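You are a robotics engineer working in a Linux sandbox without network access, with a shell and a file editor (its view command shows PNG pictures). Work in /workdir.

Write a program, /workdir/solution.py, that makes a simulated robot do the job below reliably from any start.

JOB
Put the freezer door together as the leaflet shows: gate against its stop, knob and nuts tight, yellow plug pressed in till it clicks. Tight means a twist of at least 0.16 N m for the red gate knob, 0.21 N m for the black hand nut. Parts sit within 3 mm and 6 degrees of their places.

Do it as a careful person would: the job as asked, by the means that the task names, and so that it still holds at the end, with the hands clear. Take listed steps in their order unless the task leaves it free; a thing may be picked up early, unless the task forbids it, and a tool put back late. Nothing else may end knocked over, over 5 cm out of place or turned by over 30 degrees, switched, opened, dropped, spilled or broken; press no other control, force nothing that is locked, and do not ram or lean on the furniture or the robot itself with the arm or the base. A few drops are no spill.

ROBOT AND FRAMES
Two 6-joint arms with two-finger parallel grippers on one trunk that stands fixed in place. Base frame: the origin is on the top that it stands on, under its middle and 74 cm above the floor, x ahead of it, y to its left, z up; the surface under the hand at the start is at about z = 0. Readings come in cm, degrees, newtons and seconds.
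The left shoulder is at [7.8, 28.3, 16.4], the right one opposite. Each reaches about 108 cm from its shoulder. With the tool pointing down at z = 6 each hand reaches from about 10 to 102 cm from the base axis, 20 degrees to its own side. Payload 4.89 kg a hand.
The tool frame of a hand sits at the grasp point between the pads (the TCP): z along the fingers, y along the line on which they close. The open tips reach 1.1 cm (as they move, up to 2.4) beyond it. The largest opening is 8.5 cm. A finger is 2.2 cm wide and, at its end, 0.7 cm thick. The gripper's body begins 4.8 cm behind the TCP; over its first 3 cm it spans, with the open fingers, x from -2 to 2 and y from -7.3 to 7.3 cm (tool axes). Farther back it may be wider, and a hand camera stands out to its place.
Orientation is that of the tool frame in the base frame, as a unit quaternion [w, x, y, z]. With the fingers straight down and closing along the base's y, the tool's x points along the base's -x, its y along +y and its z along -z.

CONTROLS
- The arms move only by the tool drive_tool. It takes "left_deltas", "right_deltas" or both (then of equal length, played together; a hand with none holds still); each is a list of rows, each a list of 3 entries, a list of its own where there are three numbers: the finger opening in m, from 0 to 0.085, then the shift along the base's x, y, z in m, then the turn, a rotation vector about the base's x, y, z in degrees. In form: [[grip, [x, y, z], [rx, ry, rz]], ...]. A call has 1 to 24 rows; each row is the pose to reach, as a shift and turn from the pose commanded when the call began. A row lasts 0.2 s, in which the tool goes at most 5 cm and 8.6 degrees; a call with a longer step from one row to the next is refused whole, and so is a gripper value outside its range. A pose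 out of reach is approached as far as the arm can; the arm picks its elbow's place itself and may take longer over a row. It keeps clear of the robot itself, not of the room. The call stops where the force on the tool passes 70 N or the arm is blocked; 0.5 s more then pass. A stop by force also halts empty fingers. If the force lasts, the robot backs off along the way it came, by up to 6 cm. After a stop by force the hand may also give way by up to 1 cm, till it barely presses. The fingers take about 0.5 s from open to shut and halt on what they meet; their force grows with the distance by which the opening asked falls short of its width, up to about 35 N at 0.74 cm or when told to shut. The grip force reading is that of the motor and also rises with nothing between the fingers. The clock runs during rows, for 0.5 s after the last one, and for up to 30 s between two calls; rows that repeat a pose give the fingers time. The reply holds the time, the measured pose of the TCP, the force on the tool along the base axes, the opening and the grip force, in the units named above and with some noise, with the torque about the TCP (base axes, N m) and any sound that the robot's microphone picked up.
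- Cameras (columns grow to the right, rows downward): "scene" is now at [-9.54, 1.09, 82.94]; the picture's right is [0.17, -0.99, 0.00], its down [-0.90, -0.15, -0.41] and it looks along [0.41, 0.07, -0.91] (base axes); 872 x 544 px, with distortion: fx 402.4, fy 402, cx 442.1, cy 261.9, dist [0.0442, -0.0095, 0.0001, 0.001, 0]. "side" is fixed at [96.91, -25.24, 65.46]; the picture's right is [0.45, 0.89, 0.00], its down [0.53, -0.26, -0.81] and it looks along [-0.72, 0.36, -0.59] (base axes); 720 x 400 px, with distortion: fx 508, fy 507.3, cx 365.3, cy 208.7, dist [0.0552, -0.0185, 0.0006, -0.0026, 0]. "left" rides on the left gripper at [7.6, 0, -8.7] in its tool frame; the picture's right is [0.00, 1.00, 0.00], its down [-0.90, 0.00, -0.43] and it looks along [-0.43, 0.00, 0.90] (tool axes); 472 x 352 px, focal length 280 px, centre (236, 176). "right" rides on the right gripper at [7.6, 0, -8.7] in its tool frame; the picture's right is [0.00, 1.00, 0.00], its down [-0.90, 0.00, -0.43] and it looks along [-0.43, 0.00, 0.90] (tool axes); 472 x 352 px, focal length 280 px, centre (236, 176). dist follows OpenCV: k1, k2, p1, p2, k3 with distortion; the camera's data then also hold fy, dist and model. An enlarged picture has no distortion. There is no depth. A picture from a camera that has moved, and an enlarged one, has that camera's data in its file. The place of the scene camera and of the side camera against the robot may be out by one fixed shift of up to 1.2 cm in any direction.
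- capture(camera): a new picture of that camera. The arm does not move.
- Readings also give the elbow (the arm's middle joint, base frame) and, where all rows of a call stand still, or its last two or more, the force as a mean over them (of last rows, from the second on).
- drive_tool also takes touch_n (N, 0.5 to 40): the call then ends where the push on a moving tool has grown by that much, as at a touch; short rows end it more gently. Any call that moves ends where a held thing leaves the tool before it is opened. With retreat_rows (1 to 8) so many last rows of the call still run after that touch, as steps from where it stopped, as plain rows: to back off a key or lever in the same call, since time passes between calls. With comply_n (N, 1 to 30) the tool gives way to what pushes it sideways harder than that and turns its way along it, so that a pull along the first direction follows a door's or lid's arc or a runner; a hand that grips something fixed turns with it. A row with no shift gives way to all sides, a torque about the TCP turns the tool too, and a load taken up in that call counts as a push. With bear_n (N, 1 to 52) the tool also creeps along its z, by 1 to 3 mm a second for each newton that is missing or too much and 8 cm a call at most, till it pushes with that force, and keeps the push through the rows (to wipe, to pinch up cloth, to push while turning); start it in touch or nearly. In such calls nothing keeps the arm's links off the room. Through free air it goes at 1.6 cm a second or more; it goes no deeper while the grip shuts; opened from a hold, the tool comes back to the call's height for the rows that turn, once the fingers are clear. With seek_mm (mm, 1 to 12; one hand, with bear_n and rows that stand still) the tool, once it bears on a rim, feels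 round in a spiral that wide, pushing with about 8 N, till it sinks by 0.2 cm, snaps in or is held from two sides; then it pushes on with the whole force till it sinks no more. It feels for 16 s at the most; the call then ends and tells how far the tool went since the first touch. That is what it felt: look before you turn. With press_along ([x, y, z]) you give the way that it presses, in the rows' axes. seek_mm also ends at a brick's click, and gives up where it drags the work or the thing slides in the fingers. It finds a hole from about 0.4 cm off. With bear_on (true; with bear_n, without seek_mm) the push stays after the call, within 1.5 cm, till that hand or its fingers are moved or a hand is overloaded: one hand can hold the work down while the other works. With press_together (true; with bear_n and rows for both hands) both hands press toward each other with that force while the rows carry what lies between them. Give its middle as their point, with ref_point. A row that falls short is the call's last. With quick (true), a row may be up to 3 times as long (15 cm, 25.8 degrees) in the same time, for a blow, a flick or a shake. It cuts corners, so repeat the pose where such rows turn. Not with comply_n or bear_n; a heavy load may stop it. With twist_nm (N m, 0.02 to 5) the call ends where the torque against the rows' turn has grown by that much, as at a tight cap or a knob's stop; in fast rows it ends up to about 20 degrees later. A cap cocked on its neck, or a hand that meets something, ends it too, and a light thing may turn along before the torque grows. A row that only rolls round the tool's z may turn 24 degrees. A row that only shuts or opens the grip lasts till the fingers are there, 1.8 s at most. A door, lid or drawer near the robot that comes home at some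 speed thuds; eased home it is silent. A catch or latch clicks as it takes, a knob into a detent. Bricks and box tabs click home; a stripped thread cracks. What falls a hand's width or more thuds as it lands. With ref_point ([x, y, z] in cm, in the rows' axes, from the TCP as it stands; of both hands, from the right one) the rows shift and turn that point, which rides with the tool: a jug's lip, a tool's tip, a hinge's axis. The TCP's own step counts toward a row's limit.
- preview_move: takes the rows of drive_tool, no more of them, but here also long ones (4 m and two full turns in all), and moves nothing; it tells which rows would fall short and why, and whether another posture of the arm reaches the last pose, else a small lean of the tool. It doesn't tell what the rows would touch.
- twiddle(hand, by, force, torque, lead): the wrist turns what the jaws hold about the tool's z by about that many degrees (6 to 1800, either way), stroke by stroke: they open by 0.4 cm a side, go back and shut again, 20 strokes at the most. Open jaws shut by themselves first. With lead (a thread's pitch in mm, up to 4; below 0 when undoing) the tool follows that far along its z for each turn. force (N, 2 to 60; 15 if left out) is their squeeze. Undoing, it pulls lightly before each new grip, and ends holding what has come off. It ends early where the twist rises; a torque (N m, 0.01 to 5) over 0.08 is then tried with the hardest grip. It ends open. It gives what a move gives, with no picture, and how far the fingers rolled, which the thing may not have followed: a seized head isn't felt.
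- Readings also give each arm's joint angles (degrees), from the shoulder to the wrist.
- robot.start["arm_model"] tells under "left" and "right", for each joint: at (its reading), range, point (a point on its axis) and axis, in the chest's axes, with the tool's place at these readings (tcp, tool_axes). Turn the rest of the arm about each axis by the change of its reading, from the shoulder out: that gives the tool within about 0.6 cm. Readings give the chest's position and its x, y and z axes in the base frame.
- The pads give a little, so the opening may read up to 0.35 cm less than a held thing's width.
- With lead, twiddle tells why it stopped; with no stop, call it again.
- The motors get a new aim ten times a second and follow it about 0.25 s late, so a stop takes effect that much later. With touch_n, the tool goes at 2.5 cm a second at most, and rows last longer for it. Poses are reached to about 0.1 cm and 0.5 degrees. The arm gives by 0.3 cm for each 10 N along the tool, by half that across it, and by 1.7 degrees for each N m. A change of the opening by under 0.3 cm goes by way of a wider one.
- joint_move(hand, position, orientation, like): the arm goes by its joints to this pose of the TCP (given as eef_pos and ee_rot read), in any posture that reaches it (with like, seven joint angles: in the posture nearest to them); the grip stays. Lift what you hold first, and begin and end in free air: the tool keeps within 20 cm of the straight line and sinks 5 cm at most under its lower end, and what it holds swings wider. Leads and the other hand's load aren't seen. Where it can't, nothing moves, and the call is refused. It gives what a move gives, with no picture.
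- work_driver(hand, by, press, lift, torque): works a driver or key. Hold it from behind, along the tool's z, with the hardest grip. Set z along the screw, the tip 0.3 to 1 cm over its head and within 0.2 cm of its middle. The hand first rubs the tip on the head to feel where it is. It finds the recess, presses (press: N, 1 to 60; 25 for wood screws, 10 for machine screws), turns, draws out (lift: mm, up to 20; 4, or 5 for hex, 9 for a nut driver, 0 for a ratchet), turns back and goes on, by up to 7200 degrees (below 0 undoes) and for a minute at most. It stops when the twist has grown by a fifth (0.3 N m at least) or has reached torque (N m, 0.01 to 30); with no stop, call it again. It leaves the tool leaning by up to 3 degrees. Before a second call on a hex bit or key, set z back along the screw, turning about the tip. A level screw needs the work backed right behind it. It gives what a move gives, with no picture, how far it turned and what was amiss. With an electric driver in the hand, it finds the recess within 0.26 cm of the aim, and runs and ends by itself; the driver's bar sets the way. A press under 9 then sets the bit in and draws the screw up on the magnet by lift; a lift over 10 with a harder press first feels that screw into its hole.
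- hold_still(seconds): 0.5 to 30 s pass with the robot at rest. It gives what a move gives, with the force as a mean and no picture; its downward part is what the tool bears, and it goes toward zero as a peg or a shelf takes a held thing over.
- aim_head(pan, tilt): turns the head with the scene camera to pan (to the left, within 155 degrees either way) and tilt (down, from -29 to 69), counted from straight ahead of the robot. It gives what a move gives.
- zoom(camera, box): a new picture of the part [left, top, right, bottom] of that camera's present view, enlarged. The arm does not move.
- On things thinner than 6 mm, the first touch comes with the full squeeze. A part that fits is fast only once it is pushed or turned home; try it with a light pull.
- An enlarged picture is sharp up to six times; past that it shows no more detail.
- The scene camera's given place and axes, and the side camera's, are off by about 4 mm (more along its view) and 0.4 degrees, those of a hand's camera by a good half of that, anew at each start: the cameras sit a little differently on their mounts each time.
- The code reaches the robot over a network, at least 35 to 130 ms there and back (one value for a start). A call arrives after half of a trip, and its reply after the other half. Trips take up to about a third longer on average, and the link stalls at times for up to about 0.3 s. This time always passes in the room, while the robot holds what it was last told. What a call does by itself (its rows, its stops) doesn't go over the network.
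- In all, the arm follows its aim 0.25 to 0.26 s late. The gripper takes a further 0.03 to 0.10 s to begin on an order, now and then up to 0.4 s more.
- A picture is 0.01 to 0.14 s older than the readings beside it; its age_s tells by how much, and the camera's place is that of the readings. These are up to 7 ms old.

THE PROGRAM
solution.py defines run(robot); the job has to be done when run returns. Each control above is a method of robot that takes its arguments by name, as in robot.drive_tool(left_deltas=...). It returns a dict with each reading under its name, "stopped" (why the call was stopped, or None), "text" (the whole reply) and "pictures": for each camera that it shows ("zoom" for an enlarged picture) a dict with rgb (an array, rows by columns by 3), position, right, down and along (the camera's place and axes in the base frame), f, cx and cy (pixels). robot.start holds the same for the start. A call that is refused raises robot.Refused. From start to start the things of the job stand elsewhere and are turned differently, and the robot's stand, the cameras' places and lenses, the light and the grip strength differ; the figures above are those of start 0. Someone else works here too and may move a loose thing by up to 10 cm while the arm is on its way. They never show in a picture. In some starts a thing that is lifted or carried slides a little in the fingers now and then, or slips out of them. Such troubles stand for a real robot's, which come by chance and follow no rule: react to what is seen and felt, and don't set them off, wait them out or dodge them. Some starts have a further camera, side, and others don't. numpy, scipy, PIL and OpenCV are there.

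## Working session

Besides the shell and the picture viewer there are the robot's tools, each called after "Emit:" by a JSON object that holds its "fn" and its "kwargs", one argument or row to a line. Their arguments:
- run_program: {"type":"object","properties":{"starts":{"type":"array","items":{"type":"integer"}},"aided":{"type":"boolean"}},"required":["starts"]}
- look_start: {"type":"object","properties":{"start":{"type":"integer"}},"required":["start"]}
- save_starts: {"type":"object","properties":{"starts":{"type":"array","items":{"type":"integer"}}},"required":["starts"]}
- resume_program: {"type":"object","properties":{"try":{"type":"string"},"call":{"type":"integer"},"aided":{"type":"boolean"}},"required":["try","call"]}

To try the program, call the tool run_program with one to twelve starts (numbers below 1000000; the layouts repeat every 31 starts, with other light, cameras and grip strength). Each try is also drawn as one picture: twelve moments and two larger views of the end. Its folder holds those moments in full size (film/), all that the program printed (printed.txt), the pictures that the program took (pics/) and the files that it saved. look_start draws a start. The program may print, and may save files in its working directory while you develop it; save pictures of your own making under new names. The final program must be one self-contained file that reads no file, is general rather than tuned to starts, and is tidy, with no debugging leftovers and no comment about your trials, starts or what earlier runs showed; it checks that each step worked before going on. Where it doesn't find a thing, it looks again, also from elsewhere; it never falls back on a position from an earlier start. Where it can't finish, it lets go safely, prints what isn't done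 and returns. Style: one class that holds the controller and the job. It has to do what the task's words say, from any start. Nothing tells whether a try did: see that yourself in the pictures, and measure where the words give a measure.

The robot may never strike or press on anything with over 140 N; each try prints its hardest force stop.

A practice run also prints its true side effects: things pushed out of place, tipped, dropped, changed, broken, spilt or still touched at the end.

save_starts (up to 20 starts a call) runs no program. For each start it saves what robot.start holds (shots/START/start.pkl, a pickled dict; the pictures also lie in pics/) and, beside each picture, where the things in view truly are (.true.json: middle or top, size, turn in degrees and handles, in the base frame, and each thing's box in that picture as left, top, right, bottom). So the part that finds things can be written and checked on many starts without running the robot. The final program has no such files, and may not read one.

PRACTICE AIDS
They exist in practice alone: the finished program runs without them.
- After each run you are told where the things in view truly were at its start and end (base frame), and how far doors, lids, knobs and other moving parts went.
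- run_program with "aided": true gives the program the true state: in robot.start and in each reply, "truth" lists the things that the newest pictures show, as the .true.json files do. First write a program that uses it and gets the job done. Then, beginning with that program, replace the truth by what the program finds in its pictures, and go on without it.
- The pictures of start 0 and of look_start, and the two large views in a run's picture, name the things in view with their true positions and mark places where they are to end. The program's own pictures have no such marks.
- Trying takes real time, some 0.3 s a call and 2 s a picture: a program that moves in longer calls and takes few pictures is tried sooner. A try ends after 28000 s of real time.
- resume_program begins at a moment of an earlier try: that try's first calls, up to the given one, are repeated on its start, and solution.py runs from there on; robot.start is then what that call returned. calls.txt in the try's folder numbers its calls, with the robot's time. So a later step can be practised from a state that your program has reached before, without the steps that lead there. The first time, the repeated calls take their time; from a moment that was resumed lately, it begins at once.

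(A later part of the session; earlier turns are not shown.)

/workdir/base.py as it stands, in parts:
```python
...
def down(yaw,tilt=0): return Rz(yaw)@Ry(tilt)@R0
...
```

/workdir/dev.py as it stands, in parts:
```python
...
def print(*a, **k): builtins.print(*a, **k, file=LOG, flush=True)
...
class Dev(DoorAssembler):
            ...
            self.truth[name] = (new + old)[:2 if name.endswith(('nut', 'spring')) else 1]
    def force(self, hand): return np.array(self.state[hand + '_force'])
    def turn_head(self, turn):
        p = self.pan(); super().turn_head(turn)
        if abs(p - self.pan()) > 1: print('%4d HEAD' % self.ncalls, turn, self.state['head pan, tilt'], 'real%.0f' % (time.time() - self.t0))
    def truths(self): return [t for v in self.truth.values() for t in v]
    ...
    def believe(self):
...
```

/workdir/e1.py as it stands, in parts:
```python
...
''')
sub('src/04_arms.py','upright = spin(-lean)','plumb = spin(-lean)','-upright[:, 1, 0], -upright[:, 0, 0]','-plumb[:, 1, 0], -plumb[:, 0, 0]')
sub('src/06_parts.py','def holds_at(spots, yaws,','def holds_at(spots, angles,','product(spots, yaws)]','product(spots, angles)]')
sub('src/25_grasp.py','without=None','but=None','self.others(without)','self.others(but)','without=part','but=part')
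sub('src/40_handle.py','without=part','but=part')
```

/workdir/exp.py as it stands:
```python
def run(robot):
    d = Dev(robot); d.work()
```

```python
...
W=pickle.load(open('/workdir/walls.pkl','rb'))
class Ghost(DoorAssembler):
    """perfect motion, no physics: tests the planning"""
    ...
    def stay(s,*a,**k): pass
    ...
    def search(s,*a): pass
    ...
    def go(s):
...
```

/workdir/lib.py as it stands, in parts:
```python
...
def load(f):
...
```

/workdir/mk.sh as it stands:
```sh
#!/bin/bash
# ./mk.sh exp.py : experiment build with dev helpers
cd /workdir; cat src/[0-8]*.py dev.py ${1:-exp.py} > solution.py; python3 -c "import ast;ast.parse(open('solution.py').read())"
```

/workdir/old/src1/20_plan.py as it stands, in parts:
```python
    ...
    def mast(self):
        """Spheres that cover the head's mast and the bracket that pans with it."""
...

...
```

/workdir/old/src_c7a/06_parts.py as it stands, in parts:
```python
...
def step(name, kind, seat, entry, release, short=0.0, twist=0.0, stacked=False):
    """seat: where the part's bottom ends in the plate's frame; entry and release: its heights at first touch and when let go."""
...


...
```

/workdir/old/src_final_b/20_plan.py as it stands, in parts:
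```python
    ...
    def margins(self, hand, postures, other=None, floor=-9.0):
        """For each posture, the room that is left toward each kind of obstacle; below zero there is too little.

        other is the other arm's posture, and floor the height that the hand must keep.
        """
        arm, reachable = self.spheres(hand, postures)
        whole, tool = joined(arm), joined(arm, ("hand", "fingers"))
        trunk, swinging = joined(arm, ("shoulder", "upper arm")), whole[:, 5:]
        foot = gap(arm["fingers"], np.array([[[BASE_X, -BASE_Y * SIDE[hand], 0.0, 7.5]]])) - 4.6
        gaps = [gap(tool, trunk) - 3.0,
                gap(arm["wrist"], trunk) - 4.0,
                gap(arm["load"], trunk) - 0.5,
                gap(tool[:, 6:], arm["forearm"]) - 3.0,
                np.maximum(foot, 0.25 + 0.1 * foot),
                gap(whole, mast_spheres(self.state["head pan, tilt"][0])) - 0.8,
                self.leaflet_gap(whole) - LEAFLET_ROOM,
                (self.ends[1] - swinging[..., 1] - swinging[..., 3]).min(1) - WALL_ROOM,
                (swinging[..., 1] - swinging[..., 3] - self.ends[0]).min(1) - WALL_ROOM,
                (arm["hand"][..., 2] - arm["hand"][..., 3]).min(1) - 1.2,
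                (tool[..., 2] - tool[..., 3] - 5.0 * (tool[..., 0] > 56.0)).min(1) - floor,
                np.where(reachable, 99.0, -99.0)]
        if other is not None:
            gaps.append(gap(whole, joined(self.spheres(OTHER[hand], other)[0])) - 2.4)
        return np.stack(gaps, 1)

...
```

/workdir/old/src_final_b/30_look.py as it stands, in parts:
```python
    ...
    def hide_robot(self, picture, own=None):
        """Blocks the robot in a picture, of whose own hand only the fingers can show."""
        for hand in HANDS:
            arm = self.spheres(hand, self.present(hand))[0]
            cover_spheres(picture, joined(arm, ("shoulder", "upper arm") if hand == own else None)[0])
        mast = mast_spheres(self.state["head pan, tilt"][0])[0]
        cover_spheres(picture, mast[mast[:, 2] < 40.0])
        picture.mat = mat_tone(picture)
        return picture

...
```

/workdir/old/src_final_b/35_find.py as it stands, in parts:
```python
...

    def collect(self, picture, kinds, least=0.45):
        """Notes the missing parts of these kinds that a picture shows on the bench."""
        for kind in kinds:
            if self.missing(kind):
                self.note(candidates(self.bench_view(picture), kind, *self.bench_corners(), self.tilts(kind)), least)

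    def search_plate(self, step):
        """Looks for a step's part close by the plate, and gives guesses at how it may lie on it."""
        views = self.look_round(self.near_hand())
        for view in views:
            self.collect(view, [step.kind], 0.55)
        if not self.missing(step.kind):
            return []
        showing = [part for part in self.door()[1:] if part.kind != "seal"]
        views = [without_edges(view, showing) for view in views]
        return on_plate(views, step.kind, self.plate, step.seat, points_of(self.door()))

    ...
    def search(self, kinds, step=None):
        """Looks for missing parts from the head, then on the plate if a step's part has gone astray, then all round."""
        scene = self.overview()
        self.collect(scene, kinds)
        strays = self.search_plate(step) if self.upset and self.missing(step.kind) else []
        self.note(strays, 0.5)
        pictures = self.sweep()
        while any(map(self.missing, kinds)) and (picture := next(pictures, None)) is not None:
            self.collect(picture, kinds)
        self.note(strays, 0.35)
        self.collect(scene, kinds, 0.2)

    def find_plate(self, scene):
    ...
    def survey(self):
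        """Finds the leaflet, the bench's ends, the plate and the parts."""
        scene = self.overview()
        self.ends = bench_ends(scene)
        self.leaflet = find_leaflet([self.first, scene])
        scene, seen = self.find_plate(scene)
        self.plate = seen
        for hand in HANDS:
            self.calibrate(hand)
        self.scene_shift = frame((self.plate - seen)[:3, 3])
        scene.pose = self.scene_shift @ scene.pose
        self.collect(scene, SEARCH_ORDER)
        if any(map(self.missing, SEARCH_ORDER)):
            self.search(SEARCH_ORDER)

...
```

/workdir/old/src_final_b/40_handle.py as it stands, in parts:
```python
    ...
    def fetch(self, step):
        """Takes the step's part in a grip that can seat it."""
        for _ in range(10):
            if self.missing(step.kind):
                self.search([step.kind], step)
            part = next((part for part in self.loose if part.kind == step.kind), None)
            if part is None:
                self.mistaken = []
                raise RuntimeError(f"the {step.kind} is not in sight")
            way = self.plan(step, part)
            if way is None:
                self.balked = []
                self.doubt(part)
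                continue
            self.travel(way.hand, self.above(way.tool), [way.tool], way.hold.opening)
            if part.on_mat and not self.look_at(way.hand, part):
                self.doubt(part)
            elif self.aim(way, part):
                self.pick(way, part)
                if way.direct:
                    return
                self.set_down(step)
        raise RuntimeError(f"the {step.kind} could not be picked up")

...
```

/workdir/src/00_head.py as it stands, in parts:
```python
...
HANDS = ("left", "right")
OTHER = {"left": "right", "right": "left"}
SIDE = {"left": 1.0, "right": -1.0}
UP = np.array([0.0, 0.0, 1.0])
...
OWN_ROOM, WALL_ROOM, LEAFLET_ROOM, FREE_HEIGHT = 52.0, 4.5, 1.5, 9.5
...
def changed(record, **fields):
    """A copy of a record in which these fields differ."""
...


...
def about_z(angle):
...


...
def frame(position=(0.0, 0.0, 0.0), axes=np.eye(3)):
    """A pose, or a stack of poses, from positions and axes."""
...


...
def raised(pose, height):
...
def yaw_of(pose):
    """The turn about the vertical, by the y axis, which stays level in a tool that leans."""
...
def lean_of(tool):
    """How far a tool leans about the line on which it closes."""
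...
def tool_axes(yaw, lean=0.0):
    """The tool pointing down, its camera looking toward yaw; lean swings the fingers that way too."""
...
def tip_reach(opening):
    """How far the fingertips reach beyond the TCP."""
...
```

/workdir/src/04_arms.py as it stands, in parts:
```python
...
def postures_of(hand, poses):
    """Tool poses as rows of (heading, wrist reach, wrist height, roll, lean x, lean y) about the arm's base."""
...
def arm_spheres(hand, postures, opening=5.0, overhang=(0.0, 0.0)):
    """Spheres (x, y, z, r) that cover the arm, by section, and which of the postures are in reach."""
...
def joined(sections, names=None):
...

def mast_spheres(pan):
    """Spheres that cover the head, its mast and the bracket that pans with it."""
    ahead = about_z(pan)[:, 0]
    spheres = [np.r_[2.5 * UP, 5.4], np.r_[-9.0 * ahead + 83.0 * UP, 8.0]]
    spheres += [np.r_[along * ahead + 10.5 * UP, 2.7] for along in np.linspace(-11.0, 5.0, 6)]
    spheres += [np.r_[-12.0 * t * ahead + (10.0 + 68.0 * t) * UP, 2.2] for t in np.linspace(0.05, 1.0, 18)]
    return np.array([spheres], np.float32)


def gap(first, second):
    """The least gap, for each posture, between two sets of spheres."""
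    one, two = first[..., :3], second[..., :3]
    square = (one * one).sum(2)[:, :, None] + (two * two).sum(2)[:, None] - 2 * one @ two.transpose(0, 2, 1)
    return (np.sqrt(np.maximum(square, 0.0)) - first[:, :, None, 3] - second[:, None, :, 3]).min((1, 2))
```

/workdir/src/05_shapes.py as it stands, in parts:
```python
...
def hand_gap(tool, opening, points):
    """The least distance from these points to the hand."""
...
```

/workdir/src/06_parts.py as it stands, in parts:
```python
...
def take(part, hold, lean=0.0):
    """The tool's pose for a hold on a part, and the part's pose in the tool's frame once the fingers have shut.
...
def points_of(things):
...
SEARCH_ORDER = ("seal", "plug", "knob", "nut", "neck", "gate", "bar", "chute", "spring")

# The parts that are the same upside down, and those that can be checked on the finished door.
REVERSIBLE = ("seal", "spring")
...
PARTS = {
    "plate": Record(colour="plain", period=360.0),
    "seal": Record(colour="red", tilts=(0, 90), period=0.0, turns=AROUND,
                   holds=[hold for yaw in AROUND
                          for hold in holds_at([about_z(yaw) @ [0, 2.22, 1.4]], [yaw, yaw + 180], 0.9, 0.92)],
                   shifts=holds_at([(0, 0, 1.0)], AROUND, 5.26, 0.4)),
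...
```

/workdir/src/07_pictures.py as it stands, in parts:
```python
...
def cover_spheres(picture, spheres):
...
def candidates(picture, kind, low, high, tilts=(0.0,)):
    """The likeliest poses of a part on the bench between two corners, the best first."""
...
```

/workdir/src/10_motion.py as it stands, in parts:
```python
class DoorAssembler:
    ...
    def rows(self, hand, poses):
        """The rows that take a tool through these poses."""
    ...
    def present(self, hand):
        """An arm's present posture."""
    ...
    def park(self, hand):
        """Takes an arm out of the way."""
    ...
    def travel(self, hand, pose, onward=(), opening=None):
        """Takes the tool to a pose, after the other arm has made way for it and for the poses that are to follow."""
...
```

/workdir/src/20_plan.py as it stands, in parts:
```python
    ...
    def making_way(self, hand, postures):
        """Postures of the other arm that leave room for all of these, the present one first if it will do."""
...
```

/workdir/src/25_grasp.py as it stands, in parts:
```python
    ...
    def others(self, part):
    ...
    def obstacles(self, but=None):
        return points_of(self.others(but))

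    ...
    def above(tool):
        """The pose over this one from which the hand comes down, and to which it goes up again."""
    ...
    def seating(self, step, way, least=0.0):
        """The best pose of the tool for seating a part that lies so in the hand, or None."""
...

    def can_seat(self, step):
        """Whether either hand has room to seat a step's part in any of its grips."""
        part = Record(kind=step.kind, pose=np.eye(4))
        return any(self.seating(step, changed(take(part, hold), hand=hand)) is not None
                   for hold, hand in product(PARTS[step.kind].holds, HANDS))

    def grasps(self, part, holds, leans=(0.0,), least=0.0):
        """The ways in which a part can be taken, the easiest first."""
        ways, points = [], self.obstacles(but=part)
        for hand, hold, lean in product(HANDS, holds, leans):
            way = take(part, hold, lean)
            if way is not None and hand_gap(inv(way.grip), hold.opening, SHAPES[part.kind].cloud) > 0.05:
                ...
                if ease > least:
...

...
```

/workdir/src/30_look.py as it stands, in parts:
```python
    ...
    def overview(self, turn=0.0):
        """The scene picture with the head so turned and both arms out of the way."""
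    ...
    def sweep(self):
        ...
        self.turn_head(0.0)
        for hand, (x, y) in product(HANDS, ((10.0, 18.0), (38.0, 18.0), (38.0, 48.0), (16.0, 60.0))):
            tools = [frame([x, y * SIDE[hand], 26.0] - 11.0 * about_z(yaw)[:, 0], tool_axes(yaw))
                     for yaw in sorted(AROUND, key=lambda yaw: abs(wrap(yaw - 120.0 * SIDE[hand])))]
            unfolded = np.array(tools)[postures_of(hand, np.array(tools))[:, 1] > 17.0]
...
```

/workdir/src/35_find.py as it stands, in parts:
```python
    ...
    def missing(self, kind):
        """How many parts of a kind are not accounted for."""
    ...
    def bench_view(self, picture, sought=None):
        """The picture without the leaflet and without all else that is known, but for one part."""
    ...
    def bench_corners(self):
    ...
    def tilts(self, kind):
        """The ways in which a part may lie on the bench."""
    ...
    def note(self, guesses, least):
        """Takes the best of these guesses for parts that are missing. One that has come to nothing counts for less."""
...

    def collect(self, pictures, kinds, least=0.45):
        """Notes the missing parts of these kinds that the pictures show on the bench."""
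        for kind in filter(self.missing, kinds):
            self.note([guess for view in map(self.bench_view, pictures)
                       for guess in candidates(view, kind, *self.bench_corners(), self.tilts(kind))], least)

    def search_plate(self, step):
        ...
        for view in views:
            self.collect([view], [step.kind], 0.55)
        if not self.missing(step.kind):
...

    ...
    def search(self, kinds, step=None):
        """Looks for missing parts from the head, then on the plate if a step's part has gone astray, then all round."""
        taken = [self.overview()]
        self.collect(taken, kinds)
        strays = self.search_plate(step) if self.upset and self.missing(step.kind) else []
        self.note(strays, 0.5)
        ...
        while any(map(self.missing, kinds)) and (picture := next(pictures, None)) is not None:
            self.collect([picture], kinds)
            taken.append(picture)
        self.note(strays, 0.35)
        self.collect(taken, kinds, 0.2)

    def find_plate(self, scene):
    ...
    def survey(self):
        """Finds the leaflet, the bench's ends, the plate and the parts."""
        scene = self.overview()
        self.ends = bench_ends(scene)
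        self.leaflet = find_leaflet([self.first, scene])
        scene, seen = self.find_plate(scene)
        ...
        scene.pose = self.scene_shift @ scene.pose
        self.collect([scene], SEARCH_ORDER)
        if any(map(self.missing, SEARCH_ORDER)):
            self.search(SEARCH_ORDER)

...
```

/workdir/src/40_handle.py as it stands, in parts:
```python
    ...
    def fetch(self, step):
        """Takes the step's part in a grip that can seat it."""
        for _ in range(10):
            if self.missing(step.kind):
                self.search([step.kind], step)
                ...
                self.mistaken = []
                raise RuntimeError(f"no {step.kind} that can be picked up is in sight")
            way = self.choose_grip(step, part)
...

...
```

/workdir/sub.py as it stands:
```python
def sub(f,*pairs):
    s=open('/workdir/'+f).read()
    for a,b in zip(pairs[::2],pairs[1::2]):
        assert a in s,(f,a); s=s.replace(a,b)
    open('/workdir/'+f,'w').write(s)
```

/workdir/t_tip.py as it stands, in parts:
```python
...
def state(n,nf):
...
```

View /tmp/a.png

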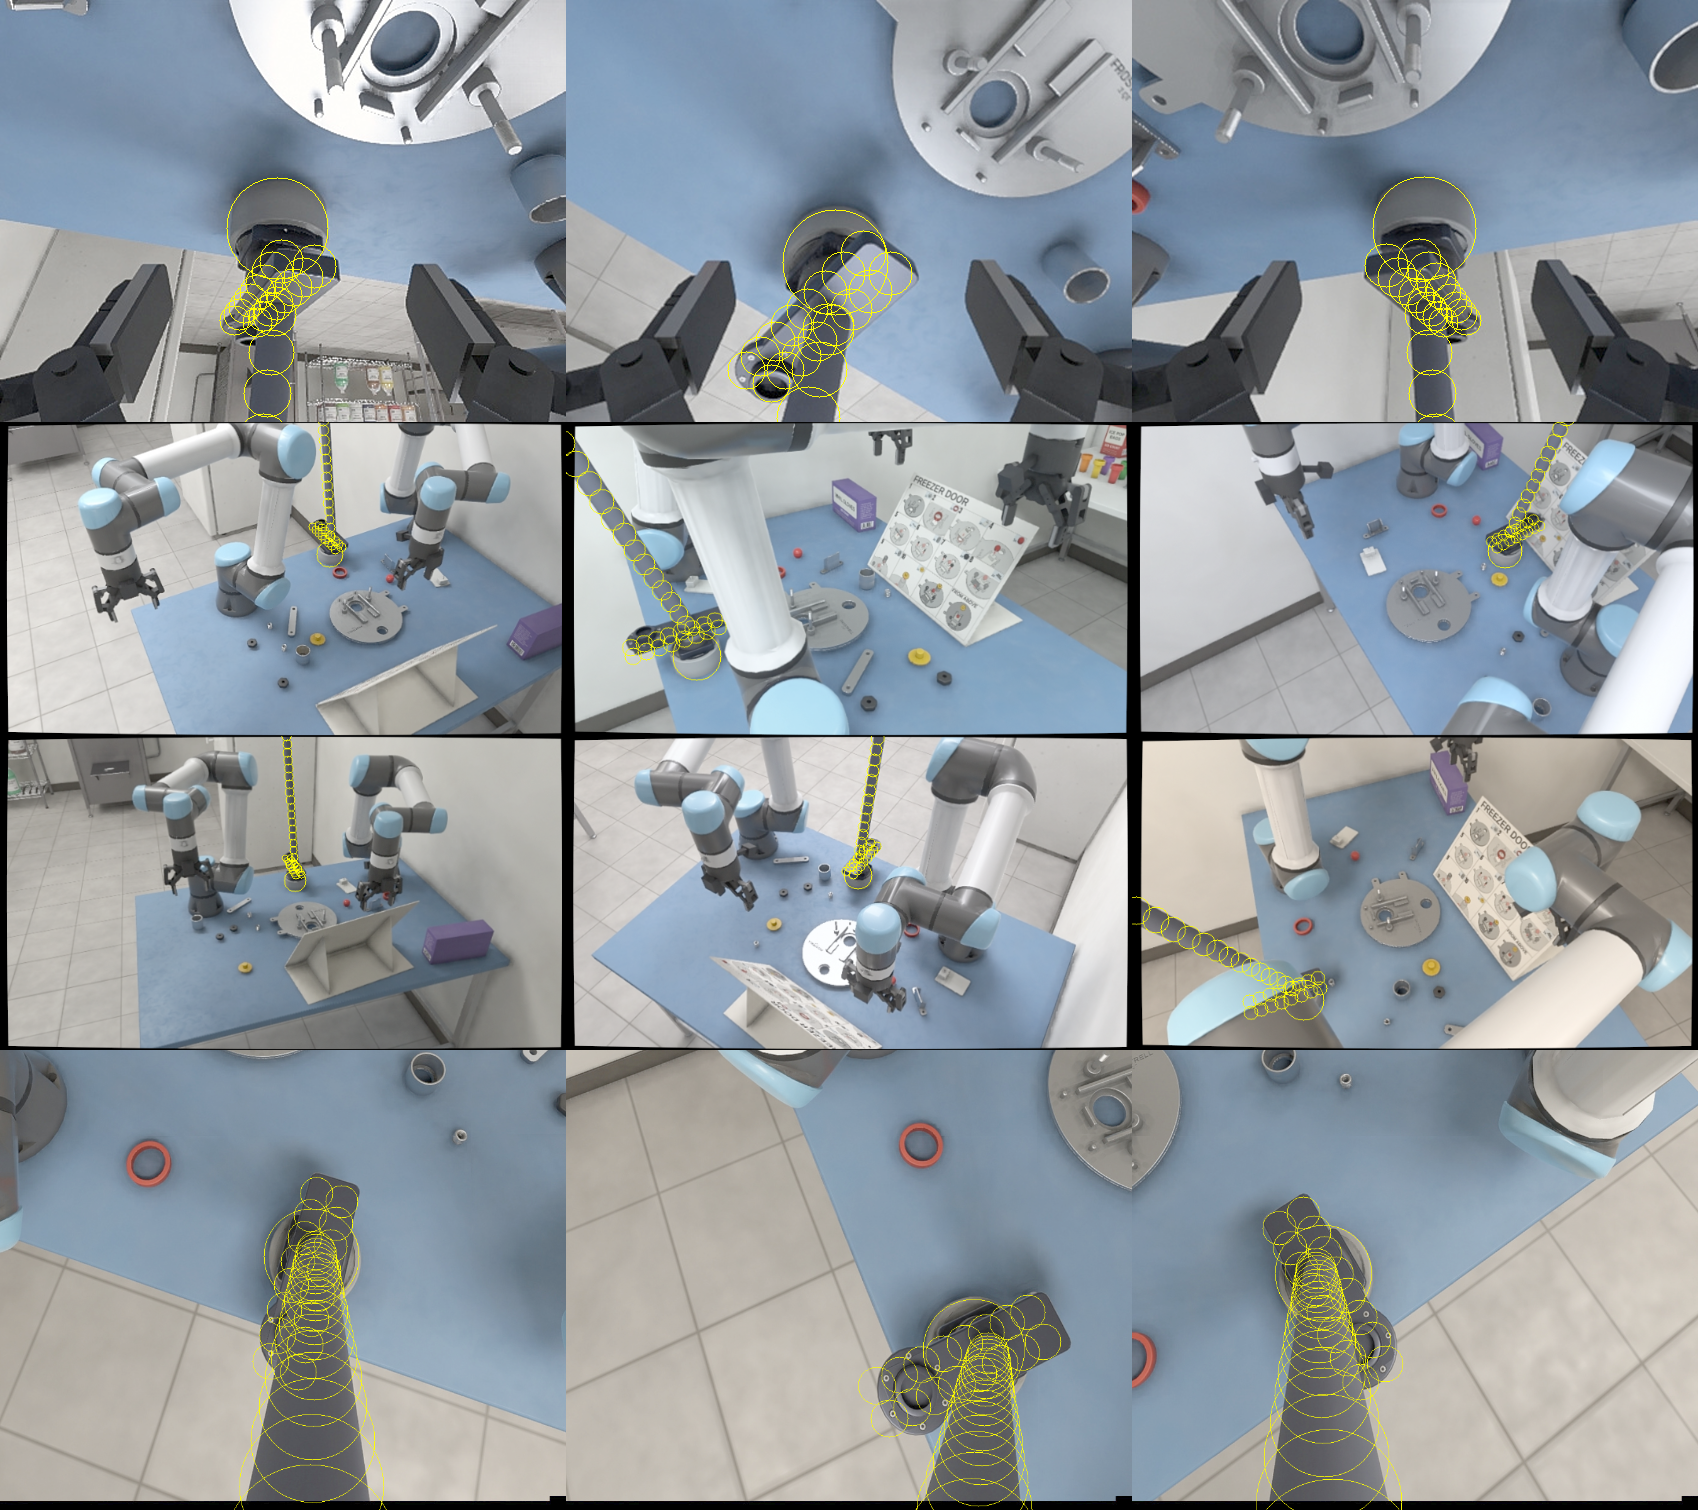

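```bash
cd /workdir; grep -n "def hand_boxes" -A32 src/*.py | cut -d- -f3- | head -60; grep -n "PICK spring left lean-50" -B3 -A4 runs/045_start26/log.txt | cut -c1-200; cat > t_mast4.py <<'EOF'
from lib import *
slab=np.array([[x,y,z] for x in np.arange(0,7.31,.365) for y in np.linspace(-2.7,2.7,13) for z in (8.7,9.6,10.5) if not (x>7 and abs(y)>2.5)])
for f in sorted(glob.glob('runs/045_start26/p*_spring.pkl')+glob.glob('runs/045_start21/p*_chute.pkl')):
    d=pickle.load(open(f,'rb')); h=d['cam']
    if h=='scene': continue
    T=d['tools'][h]
    if norm(T[:2,3])<18:
        print(f,T[:3,3],'yaw%.0f lean%.0f'%(yaw_of(T),lean_of(T)),d['widths'][h],[round(hand_gap(raised(T,z-T[2,3]),d['widths'][h]+1.4*(T[2,3]<8),slab),2) for z in np.arange(2 if 'spring' in f else 6,16,1.5)])
EOF
./py t_mast4.py
```

```text
src/05_shapes.py:94:def hand_boxes(opening):
    """Boxes (low and high corner, tool frame) over the hand's +y half: pad, backing, knuckle, palm, wrist, camera."""
    tip, half = tip_reach(opening), opening / 2
    return np.array([[[-1.1, half, tip - 3.8], [1.1, half + 0.7, tip]],
                     [[-1.1, half, tip - 4.4], [1.1, half + 1.4, tip - 0.7]],
                     [[-1.8, half + 0.1, tip - 6.5], [1.8, half + 3.1, tip - 4.2]],
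                     [[-2.0, 0.0, -8.5], [2.0, 6.2 + 0.13 * opening, -4.8]],
                     [[-6.3, 0.0, -24.0], [4.1, 6.5, -7.5]],
                     [[2.0, 0.0, -14.0], [9.6, 2.2, -7.3]]])


def hand_gap(tool, opening, points):
    """The least distance from these points to the hand."""
    local = place(inv(tool), points)
    local = np.c_[local[:, 0], np.abs(local[:, 1]), local[:, 2]][norm(local, axis=1) < 16.0]
    boxes = hand_boxes(opening)[:, :, None]
    beyond = np.maximum(boxes[:, 0] - local, local - boxes[:, 1])
    return (norm(np.maximum(beyond, 0.0), axis=2) + np.minimum(beyond.max(2), 0.0)).min(initial=9.0)


def outline(body, eye):
    """Which of a shape's edge points show as edges from the eye, both in the shape's frame."""
    facing = np.einsum("ijk,ik->ij", body.sides, eye - body.points) > 0
    edges = np.flatnonzero((facing[:, 0] != facing[:, 1]) | (body.sharp & facing[:, 0]))
    front = (body.normals * (eye - body.corners[:, 0])).sum(1) > 0
    rays, normals = body.corners[front] - eye, body.normals[front]
    sight = body.points[edges] - eye
    covered = (sight @ np.cross(rays, np.roll(rays, -1, 1)).transpose(1, 2, 0) < 0).all(0)
    behind = sight @ normals.T - (rays[:, 0] * normals).sum(1) < -0.03
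    return edges[~(covered & behind).any(1)]

65- 320 inspect bar err[ 0.02 -0.08  0.04] yaw1 tilt0  t446 real543
66- 320 seated  bar 1 s0.59 a0.80 v1.00 [0.02 0.01 0.  ] tilt0.0
67- 323 look    s0.58 a0.66 v1.00 [8.34 1.82] err[ 0.04  0.02 -0.03] yaw0 tilt0
68: 323 PICK spring left lean-50 w1.4 tilt0 shift
69- 330 gripped a0.78 [0.03 0.01 0.04] g29 err[ 0.04 -0.02 -0.02] yaw0 tilt0
70- 343 look    s0.64 a0.83 v1.00 [17.94  3.06] err[ 0.04  0.06 -0.02] yaw0 tilt0
71- 343 PICK spring left lean0 w1.4 tilt0 
72- 351 gripped a0.79 [-0.04 -0.02 -0.  ] g29 err[-0.02 -0.02 -0.02] yaw0 tilt0
runs/045_start21/p046_right_chute.pkl [14.44 -0.92 14.93] yaw90 lean-0 0.29 [np.float64(0.96), np.float64(2.03), np.float64(3.43), np.float64(4.3), np.float64(5.11), np.float64(5.74), np.float64(6.25)]
runs/045_start21/p047_right_chute.pkl [14.42 -0.85 15.01] yaw90 lean-0 1.09 [np.float64(0.84), np.float64(1.97), np.float64(3.4), np.float64(3.92), np.float64(4.8), np.float64(5.33), np.float64(5.88)]
runs/045_start26/p035_left_spring.pkl [10.32  1.72 14.84] yaw-1 lean-50 2.89 [np.float64(4.12), np.float64(4.18), np.float64(3.45), np.float64(2.51), np.float64(1.37), np.float64(0.55), np.float64(0.55), np.float64(1.27), np.float64(2.24), np.float64(3.3)]
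runs/045_start26/p036_left_spring.pkl [10.26  1.97  2.73] yaw-0 lean-50 1.46 [np.float64(4.11), np.float64(4.16), np.float64(3.42), np.float64(2.48), np.float64(1.34), np.float64(0.5), np.float64(0.5), np.float64(1.23), np.float64(2.2), np.float64(3.27)]
```

```bash
cd /workdir; cp -r src old/src_headturn; cp old/src_final_b/*.py src/; cat > /tmp/p3.py <<'EOF'
import sys,re; sys.path.insert(0,'/workdir')
from sub import sub
s=open('/workdir/src/04_arms.py').read()
old=s[s.index('def mast_spheres(pan):'):s.index('def gap(first, second):')]
sub('src/04_arms.py',old,'''def mast_spheres():
    """Spheres that cover the head, its mast, and the pedestal and flat bracket on which that stands."""
    spheres = [[-12.0, 0.0, 83.0, 10.0], [0.0, 0.0, 2.5, 5.4], [-8.5, 0.0, 10.0, 3.8]]
    spheres += [[-16.0 * share, 0.0, 10.0 + 66.0 * share, 2.2] for share in np.linspace(0.04, 1.0, 20)]
    spheres += [[x, 0.0, 9.6, 3.0] for x in (-3.5, -0.5, 2.5)]
    spheres += [[x, y, 9.6, 1.2] for x, y in product((4.5, 6.2), (-1.7, 0.0, 1.7))]
    return np.array([spheres], np.float32)


def bracket_points():
    """Points round the bracket and round the room below it, into which no hand can come straight down."""
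    rim = [(7.4, y) for y in np.linspace(-2.6, 2.6, 14)] + list(product(np.linspace(-4.0, 7.2, 29), (-2.8, 2.8)))
    return np.array([[x, y, z] for (x, y), z in product(rim, np.linspace(0.5, 10.5, 11))])


MAST, BRACKET = mast_spheres(), bracket_points()


''')
sub('src/10_motion.py','''    def force(self, hand):
        return np.array(self.state[hand + "_force"])

''','')
sub('src/20_plan.py','gap(whole, mast_spheres(self.state["head pan, tilt"][0])) - 0.8','gap(whole, MAST) - np.where(tool[..., 2].min(1) < FREE_HEIGHT, 0.3, 0.8)')
sub('src/25_grasp.py',
'''        return points_of(self.others(but))''','''        return np.vstack([BRACKET, points_of(self.others(but))])''',
'''    def grasps(self, part, holds,''',
'''    def can_seat(self, step):
        """Whether either hand has room to seat a step's part in any of its grips."""
        part = Record(kind=step.kind, pose=np.eye(4))
        return any(self.seating(step, changed(take(part, hold), hand=hand)) is not None
                   for hold, hand in product(PARTS[step.kind].holds, HANDS))

    def grasps(self, part, holds,''')
sub('src/30_look.py',
'''        mast = mast_spheres(self.state["head pan, tilt"][0])[0]
        cover_spheres(picture, mast[mast[:, 2] < 40.0])''',
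'''        cover_spheres(picture, MAST[MAST[..., 2] < 40.0])''',
'''        for hand, (x, y) in product(HANDS, ((10.0, 18.0), (38.0, 18.0), (38.0, 48.0), (16.0, 60.0))):
''','''        for hand, (x, y, toward) in product(HANDS, SWEEP):
''','yaw - 120.0 * SIDE[hand]','yaw - toward * SIDE[hand]')
sub('src/06_parts.py','''# The parts that are the same upside down''',
'''# Where the left hand looks when it searches the bench, and toward which yaw; the right hand does so in mirror image.
SWEEP = ((9.0, 0.0, 150.0), (10.0, 18.0, 120.0), (38.0, 18.0, 120.0), (38.0, 48.0, 120.0), (16.0, 60.0, 120.0))

# The parts that are the same upside down''')
sub('src/35_find.py',
'''    def collect(self, picture, kinds, least=0.45):
        """Notes the missing parts of these kinds that a picture shows on the bench."""
        for kind in kinds:
            if self.missing(kind):
                self.note(candidates(self.bench_view(picture), kind, *self.bench_corners(), self.tilts(kind)), least)
''',
'''    def collect(self, pictures, kinds, least=0.45):
        """Notes the missing parts of these kinds that the pictures show on the bench."""
        for kind in filter(self.missing, kinds):
            self.note([guess for view in map(self.bench_view, pictures)
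                       for guess in candidates(view, kind, *self.bench_corners(), self.tilts(kind))], least)
''',
'self.collect(view, [step.kind], 0.55)','self.collect([view], [step.kind], 0.55)',
'''        scene = self.overview()
        self.collect(scene, kinds)
        strays''','''        taken = [self.overview()]
        self.collect(taken, kinds)
        strays''',
'''            self.collect(picture, kinds)
        self.note(strays, 0.35)
        self.collect(scene, kinds, 0.2)
''','''            self.collect([picture], kinds)
            taken.append(picture)
        self.note(strays, 0.35)
        self.collect(taken, kinds, 0.2)
''',
'''        self.collect(scene, SEARCH_ORDER)
''','''        self.collect([scene], SEARCH_ORDER)
''')
sub('src/40_handle.py','''        for _ in range(10):
            if self.missing(step.kind):''','''        if not self.can_seat(step):
            self.balked = []
            raise RuntimeError(f"neither hand has room to seat the {step.name}")
        for _ in range(10):
            if self.missing(step.kind):''',
'raise RuntimeError(f"the {step.kind} is not in sight")','raise RuntimeError(f"no {step.kind} that can be picked up is in sight")')
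s=open('/workdir/dev.py').read(); s=re.sub(r"    def turn_head.*\n.*\n.*\n","",s,1); open('/workdir/dev.py','w').write(s)
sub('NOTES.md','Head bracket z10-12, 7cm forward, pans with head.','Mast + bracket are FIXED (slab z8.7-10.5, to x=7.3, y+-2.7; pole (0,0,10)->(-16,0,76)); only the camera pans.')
EOF
python3 /tmp/p3.py; ./final.sh; (timeout 400 ./py ghost.py - $(seq 0 2 30) > /tmp/g1.txt 2>&1 &  timeout 400 ./py ghost.py - $(seq 1 2 29) > /tmp/g2.txt 2>&1; wait); cat /tmp/g1.txt /tmp/g2.txt
```

```text
unused {None, '__init__', 'run'} 1939 lines
0 [-52.  80.] r r l l l l l l l l r l rows 503 wall4.8 10s
2 [-65.  66.] r-35 r r r-35 r r l r-35 r r r r r r r rows 612 wall4.1 19s
4 [-62.  70.] l r r r l l r l l l r r rows 564 wall6.1 10s
6 [-66.  67.] l r l l-20 l r l l r r r r rows 532 wall9.0 11s
8 [-68.  65.] l r l l r l r r l r r rows 539 wall5.1 10s
10 [-62.  70.] l l r l r r r r r r r rows 487 wall6.7 10s
12 [-71.  60.] r r l l l r-35 r l r l r r rows 576 wall4.6 12s
14 [-78.  55.] l-35 r l r l l l r-20 l r r r r rows 614 wall-1.9 16s
16 [-57.  74.] l r r r r r l r l l r rows 525 wall4.5 8s
18 [-66.  64.] r l-50 r l l l r r l l l l-20 l r rows 642 wall4.5 16s
20 [-67.  66.] l l-45 r l r r l l r l l r rows 588 wall4.9 11s
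22 [-67.  65.] l l-20 l l l l l r-45 l r r r r rows 518 wall7.4 12s
24 [-61.  70.] r l-20 r l l l r l l l r r rows 510 wall6.0 11s
26 [-52.  79.] r l-20 l r l l l-45 l l l l l r rows 597 wall4.5 11s
28 [-67.  65.] l r r r l r r l l l r r rows 523 wall5.6 11s
30 [-62.  70.] r r l l-20 l r l l40 l l l l r rows 543 wall4.8 12s
1 [-67.  63.] l r l l l-35 l r l r l r r rows 584 wall5.0 14s
3 [-71.  61.] r r l r-35 l r r-20 r l l l l r rows 592 wall6.3 13s
5 [-66.  65.] r r l l l r-50 l l r l r r rows 514 wall4.5 11s
7 [-61.  69.] l l l r l-35 l l l r l-50 r r r rows 583 wall4.7 12s
9 [-72.  61.] r r l l r l r l l r r rows 482 wall5.0 9s
11 [-72.  59.] l r r l l l r r r r-20 l r rows 562 wall4.8 12s
13 [-72.  59.] r r r r-35 r l l l l l r-50 l r rows 540 wall5.6 12s
15 [-62.  70.] r l l r r-35 r l r-50 l l l l r rows 555 wall4.6 13s
17 [-61.  70.] r l l l l r r l l r r rows 483 wall5.0 7s
19 [-61.  69.] r l-35 r r l r r r-45 l r-50 l l l-20 l r rows 750 wall5.2 16s
21 [-68.  64.] r l l r r-20 r l l l r l r rows 524 wall5.1 12s
23 [-61.  71.] r l l r r l r-50 l l r l r rows 598 wall4.9 11s
25 [-55.  75.] r l-35 l r l r l-20 l l l l l l rows 612 wall4.8 14s
27 [-52.  80.] l r l l l l l l l l r rows 540 wall4.6 8s
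29 [-62.  70.] r r r l l r-45 l r r l r r rows 551 wall5.7 11s
/tmp/p3.py:88: DeprecationWarning: 'count' is passed as positional argument
  s=open('/workdir/dev.py').read(); s=re.sub(r"    def turn_head.*\n.*\n.*\n","",s,1); open('/workdir/dev.py','w').write(s)
```

```bash
cd /workdir; cat > /tmp/p4.py <<'EOF'
import sys,re; sys.path.insert(0,'/workdir')
from sub import sub
sub('src/20_plan.py','np.where(tool[..., 2].min(1) < FREE_HEIGHT, 0.3, 0.8)','0.4')
sub('src/04_arms.py','66.0 * share, 2.2]','66.0 * share, 2.6]','[0.0, 0.0, 2.5, 5.4]','[0.0, 0.0, 2.5, 5.6]')
EOF
python3 /tmp/p4.py; cat > t_14.py <<'EOF'
from ghost import *
g=Ghost(14)
for h in HANDS:
    w=joined(arm_spheres(h,g.present(h)[None])[0])[:,5:]; print(h,g.present(h),(W[14][1]-w[...,1]-w[...,3]).min(),(w[...,1]-w[...,3]-W[14][0]).min())
of=g.follow
def f(h,poses,*a,**k):
    g.wall=99; of(h,poses,*a,**k)
    if g.wall<4.4: print(h,g.out,g.wall,g.present(h))
g.follow=f; g.go()
EOF
./py t_14.py & ./py ghost.py - 21 26 18 19; wait; grep "^14 " g?.txt
```

```text
21 [-68.  64.] r l l r r-20 r l l l r l r rows 524 wall5.1 13s
left [-36.09  60.81  51.08  36.09   0.    -0.  ] 11.040225982666016 66.04999923706055
right [-71.95  39.59  58.71  71.95  -0.04  -0.11] 77.72037172317505 -4.82098388671875
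right [] -1.9299163818359375 [30. 28. 92. -0.  0. -0.]
26 [-52.  79.] r l-20 l r l l l-45 l l l l l r rows 597 wall4.5 12s
18 [-66.  64.] r l-50 r l l l r r l l l l-20 l r rows 650 wall4.5 15s
19 [-61.  69.] r l-35 r r l r r r-45 l r-50 l l l-20 l r rows 750 wall5.2 16s
```

```bash
cd /workdir; ./final.sh; cp solution.py old/final_c.py; rm -rf old/src_final_c; cp -r src old/src_final_c
```

```text
unused {None, '__init__', 'run'} 1939 lines
```

Emit:
{"fn": "run_program", "kwargs": {
  "starts": [52,57]
}}

```text
start 52: the program ran to its end; ended at 1938 s after 2066 calls; force stops 0; side effects: none; picture: runs/047_start52/film.png
truly, at the start (base frame, cm): round steel door plate middle [25.0, 0.2, 4.0], turned -90.0 degrees; red port seal middle [13.6, 27.5, 0.8], turned 123.0 degrees; white slide gate middle [27.5, 27.4, 1.8], turned -105.0 degrees; pressure bar middle [44.5, -27.9, 0.6], turned 86.0 degrees; gate spring middle [44.8, -16.3, 1.0], turned -22.0 degrees; gate spring middle [25.9, -38.6, 1.0], turned 47.0 degrees; steel chute middle [19.6, 17.9, 2.5], turned 179.0 degrees; steel filler neck middle [14.4, -19.5, 2.4], turned 76.0 degrees; black hand nut middle [30.3, -38.6, 0.9], turned -177.0 degrees; black hand nut middle [25.6, -28.5, 0.9], turned 126.0 degrees; red gate knob middle [35.3, 17.6, 1.5], turned -27.0 degrees; yellow filler plug middle [33.4, -23.3, 1.4], turned 176.0 degrees; door leaflet middle [51.8, 8.2, 13.3], turned -91.0 degrees
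truly, at the end (base frame, cm): round steel door plate middle [25.0, 0.2, 4.0], turned -90.0 degrees; red port seal middle [13.1, 36.6, 0.8], turned 123.0 degrees; white slide gate middle [27.5, 27.4, 1.8], turned -105.0 degrees; pressure bar middle [44.5, -27.9, 0.6], turned 86.0 degrees; gate spring middle [44.8, -16.3, 1.0], turned -22.0 degrees; gate spring middle [25.9, -38.6, 1.0], turned 47.0 degrees; steel chute middle [19.6, 17.9, 2.5], turned 179.0 degrees; steel filler neck middle [14.4, -19.5, 2.4], turned 76.0 degrees; black hand nut middle [30.3, -38.6, 0.9], turned -177.0 degrees; black hand nut middle [25.6, -28.5, 0.9], turned 126.0 degrees; red gate knob middle [35.3, 17.6, 1.5], turned -27.0 degrees; yellow filler plug middle [33.4, -23.3, 1.4], turned 176.0 degrees
Setback: the fingers did not close on the seal.
Setback: no seal that can be picked up is in sight.
Setback: no seal that can be picked up is in sight.
Setback: no seal that can be picked up is in sight.
Setback: no seal that can be picked up is in sight.
Setback: no seal that can be picked up is in sight.
Setback: no seal that can be picked up is in sight.
Setback: no seal that can be picked up is in sight.
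Setback: no seal that can be picked up is in sight.
Setback: no seal that can be picked up is in sight.
Stopped: no seal that can be picked up is in sight.
Not done: seal, gate, knob, bar, first spring, second spring, first nut, second nut, chute, neck, plug

start 57: the program ran to its end; ended at 900 s after 554 calls; force stops 0; side effects: none; picture: runs/047_start57/film.png
truly, at the start (base frame, cm): round steel door plate middle [33.1, 17.5, 4.0], turned -93.0 degrees; red port seal middle [4.5, 21.9, 0.8], turned 141.0 degrees; white slide gate middle [25.0, 53.2, 1.8], turned 126.0 degrees; pressure bar middle [37.2, -23.6, 0.6], turned 147.0 degrees; gate spring middle [18.8, -13.5, 1.0], turned -92.0 degrees; steel chute middle [46.7, 37.9, 2.5], turned 45.0 degrees; steel filler neck middle [24.9, -7.6, 2.4], turned 19.0 degrees; black hand nut middle [26.9, -26.0, 0.9], turned 31.0 degrees; black hand nut middle [34.0, -11.1, 0.9], turned 54.0 degrees; red gate knob middle [26.2, 42.4, 1.5], turned 176.0 degrees; yellow filler plug middle [34.8, -3.7, 1.4], turned 158.0 degrees; glove carton middle [68.0, 61.0, 6.0], turned -95.0 degrees; door leaflet middle [60.4, 6.9, 13.3], turned -82.0 degrees
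truly, at the end (base frame, cm): round steel door plate middle [33.0, 17.5, 4.0], turned -93.0 degrees; red port seal middle [28.2, 16.6, 1.8], turned 140.0 degrees; white slide gate middle [29.5, 16.5, 4.4], turned -94.0 degrees; pressure bar middle [28.2, 16.7, 3.8], turned 87.0 degrees; gate spring middle [28.4, 21.9, 5.4], turned -37.0 degrees; steel chute middle [23.2, 17.0, 4.2], turned -93.0 degrees; steel filler neck middle [41.1, 15.8, 3.5], turned 47.0 degrees; black hand nut middle [28.5, 21.9, 7.3], turned 53.0 degrees; black hand nut middle [27.9, 11.3, 7.3], turned 26.0 degrees; red gate knob middle [32.7, 16.3, 6.7], turned -177.0 degrees; yellow filler plug middle [41.1, 15.8, 6.6], turned -175.0 degrees
Setback: the fingers did not close on the knob.
The knob is tightened to 0.28 N m.
The first nut is tightened to 0.34 N m.
The second nut is tightened to 0.48 N m.
The plug has clicked home.
The door is assembled.
```

```bash
cd /workdir; sed -n 36,75p runs/047_start52/calls.txt | cut -c1-150; ls runs/047_start52/pics | sed -n 100,140p | tr '\n' ' '; grep "hand nut" runs/037_start46/*.txt | cut -c1-100 | head -3
```

```text
36 48.4 s zoom
37 48.5 s preview_move
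38 51.5 s drive_tool
39 51.6 s zoom
40 61.8 s preview_move
41 64.7 s drive_tool
42 64.8 s zoom
43 65.8 s drive_tool
44 65.9 s preview_move
45 67.3 s drive_tool
46 68.4 s drive_tool
47 70.4 s drive_tool
48 71.6 s drive_tool
49 72.8 s drive_tool
50 74.0 s drive_tool
51 75.2 s drive_tool
52 76.5 s drive_tool
53 77.9 s drive_tool
54 78.7 s preview_move
55 80.3 s drive_tool
56 80.4 s zoom
57 80.5 s zoom
58 84.2 s preview_move
59 88.9 s drive_tool
60 89.0 s zoom
61 89.3 s zoom
62 89.5 s zoom
63 89.7 s zoom
64 89.9 s zoom
65 90.2 s zoom
66 90.4 s zoom
67 90.7 s zoom
68 90.9 s zoom
69 91.4 s preview_move
70 96.2 s drive_tool
71 96.3 s zoom
72 96.5 s zoom
73 96.6 s zoom
74 96.8 s zoom
75 97.0 s preview_move
1007_zoom.png 1008_zoom.json 1008_zoom.png 1009_zoom.json 1009_zoom.png 100_zoom.json 100_zoom.png 1010_zoom.json 1010_zoom.png 1011_zoom.json 1011_zoom.png 1012_zoom.json 1012_zoom.png 1013_zoom.json 1013_zoom.png 1014_zoom.json 1014_zoom.png 1015_zoom.json 1015_zoom.png 1016_zoom.json 1016_zoom.png 1019_zoom.json 1019_zoom.png 101_zoom.json 101_zoom.png 1020_zoom.json 1020_zoom.png 1021_zoom.json 1021_zoom.png 1022_zoom.json 1022_zoom.png 1025_zoom.json 1025_zoom.png 1026_zoom.json 1026_zoom.png 1027_zoom.json 1027_zoom.png 1028_zoom.json 1028_zoom.png 102_zoom.json 102_zoom.png 
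```

View /workdir/runs/047_start52/film.png

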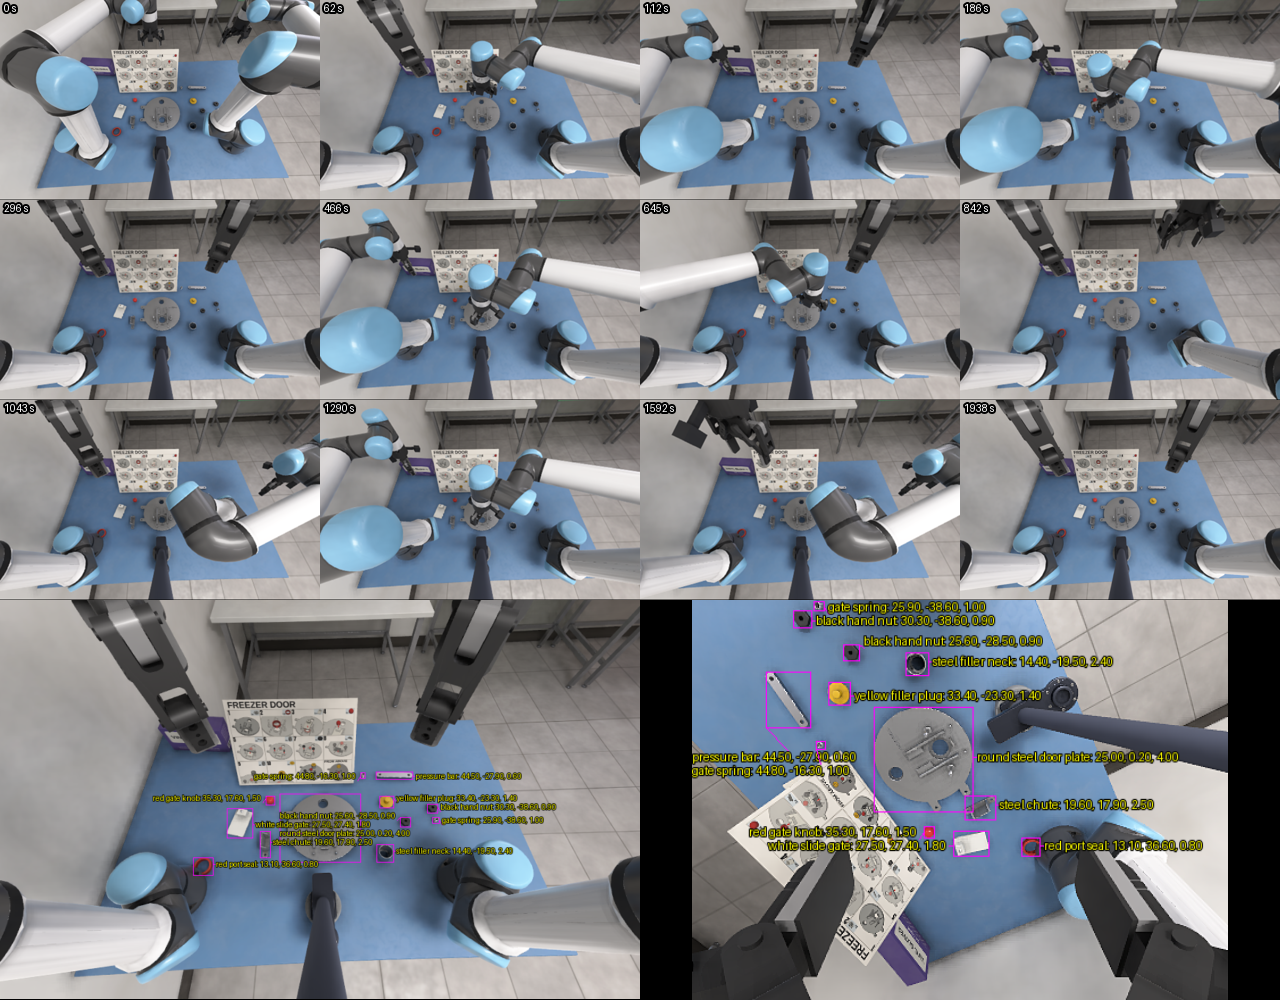

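```bash
cd /workdir; cat > exp_foot.py <<'EOF'
def run(robot):
    d = Dev(robot); d.believe(); d.ends = np.array([-68., 64.]); d.tag = 'foot'
    for h in HANDS: d.park(h)
    F = np.array([6., 42., 0.]); first = True
    for h in ('right', 'left'):
      for a in (-37., 0.):
        out = about_z(a)[:, 0]
        for yaw, lean in ((a, -50), (a, -30), (a + 180, 40), (a + 180, 20), (a + 90, 0), (a - 90, 0)):
            R = tool_axes(yaw, lean)
            def tool(r, o): return frame(F + r * out + UP * (0.4 + 1.1 * abs(np.sin(np.radians(lean)))) - tip_reach(o) * R[:, 2], R)
            T = d.above(tool(19, 0))
            if not len(d.making_way(h, postures_of(h, np.array([T])))): print(h, a, yaw, lean, 'no room'); continue
            try: d.travel(h, T)
            except RuntimeError as e: print(h, a, yaw, lean, e); continue
            res = []
            for o in (0.0, 4.5):
                d.opening[h] = o; d.stay(h, 3)
                rs = np.arange(18., 6.4, -.5)
                r = robot.preview_move(**{h + '_deltas': d.rows(h, [tool(x, o) for x in rs])})['text']
                if first: print(r[:900]); first = False
                m = re.search(r'[Rr]ows? (\d+)', r[r.find('fall short') - 60 if 'fall short' in r else 0:]) if 'fall short' in r else None
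                k = int(m.group(1)) if m else None
                ok = rs[max(k - 2, 0)] if k else rs[-1]
                arm = d.spheres(h, postures_of(h, tool(ok, o)[None]))[0]
                res.append('o%.1f rmin %.1f %s' % (o, ok, r[:110].replace('\n', ' ')))
            print(h, a, 'yaw', yaw - a, 'lean', lean, 'other', d.present(OTHER[h])[:3], *res, sep=' ')
EOF
./mk.sh exp_foot.py
```

```text
(no output)
```

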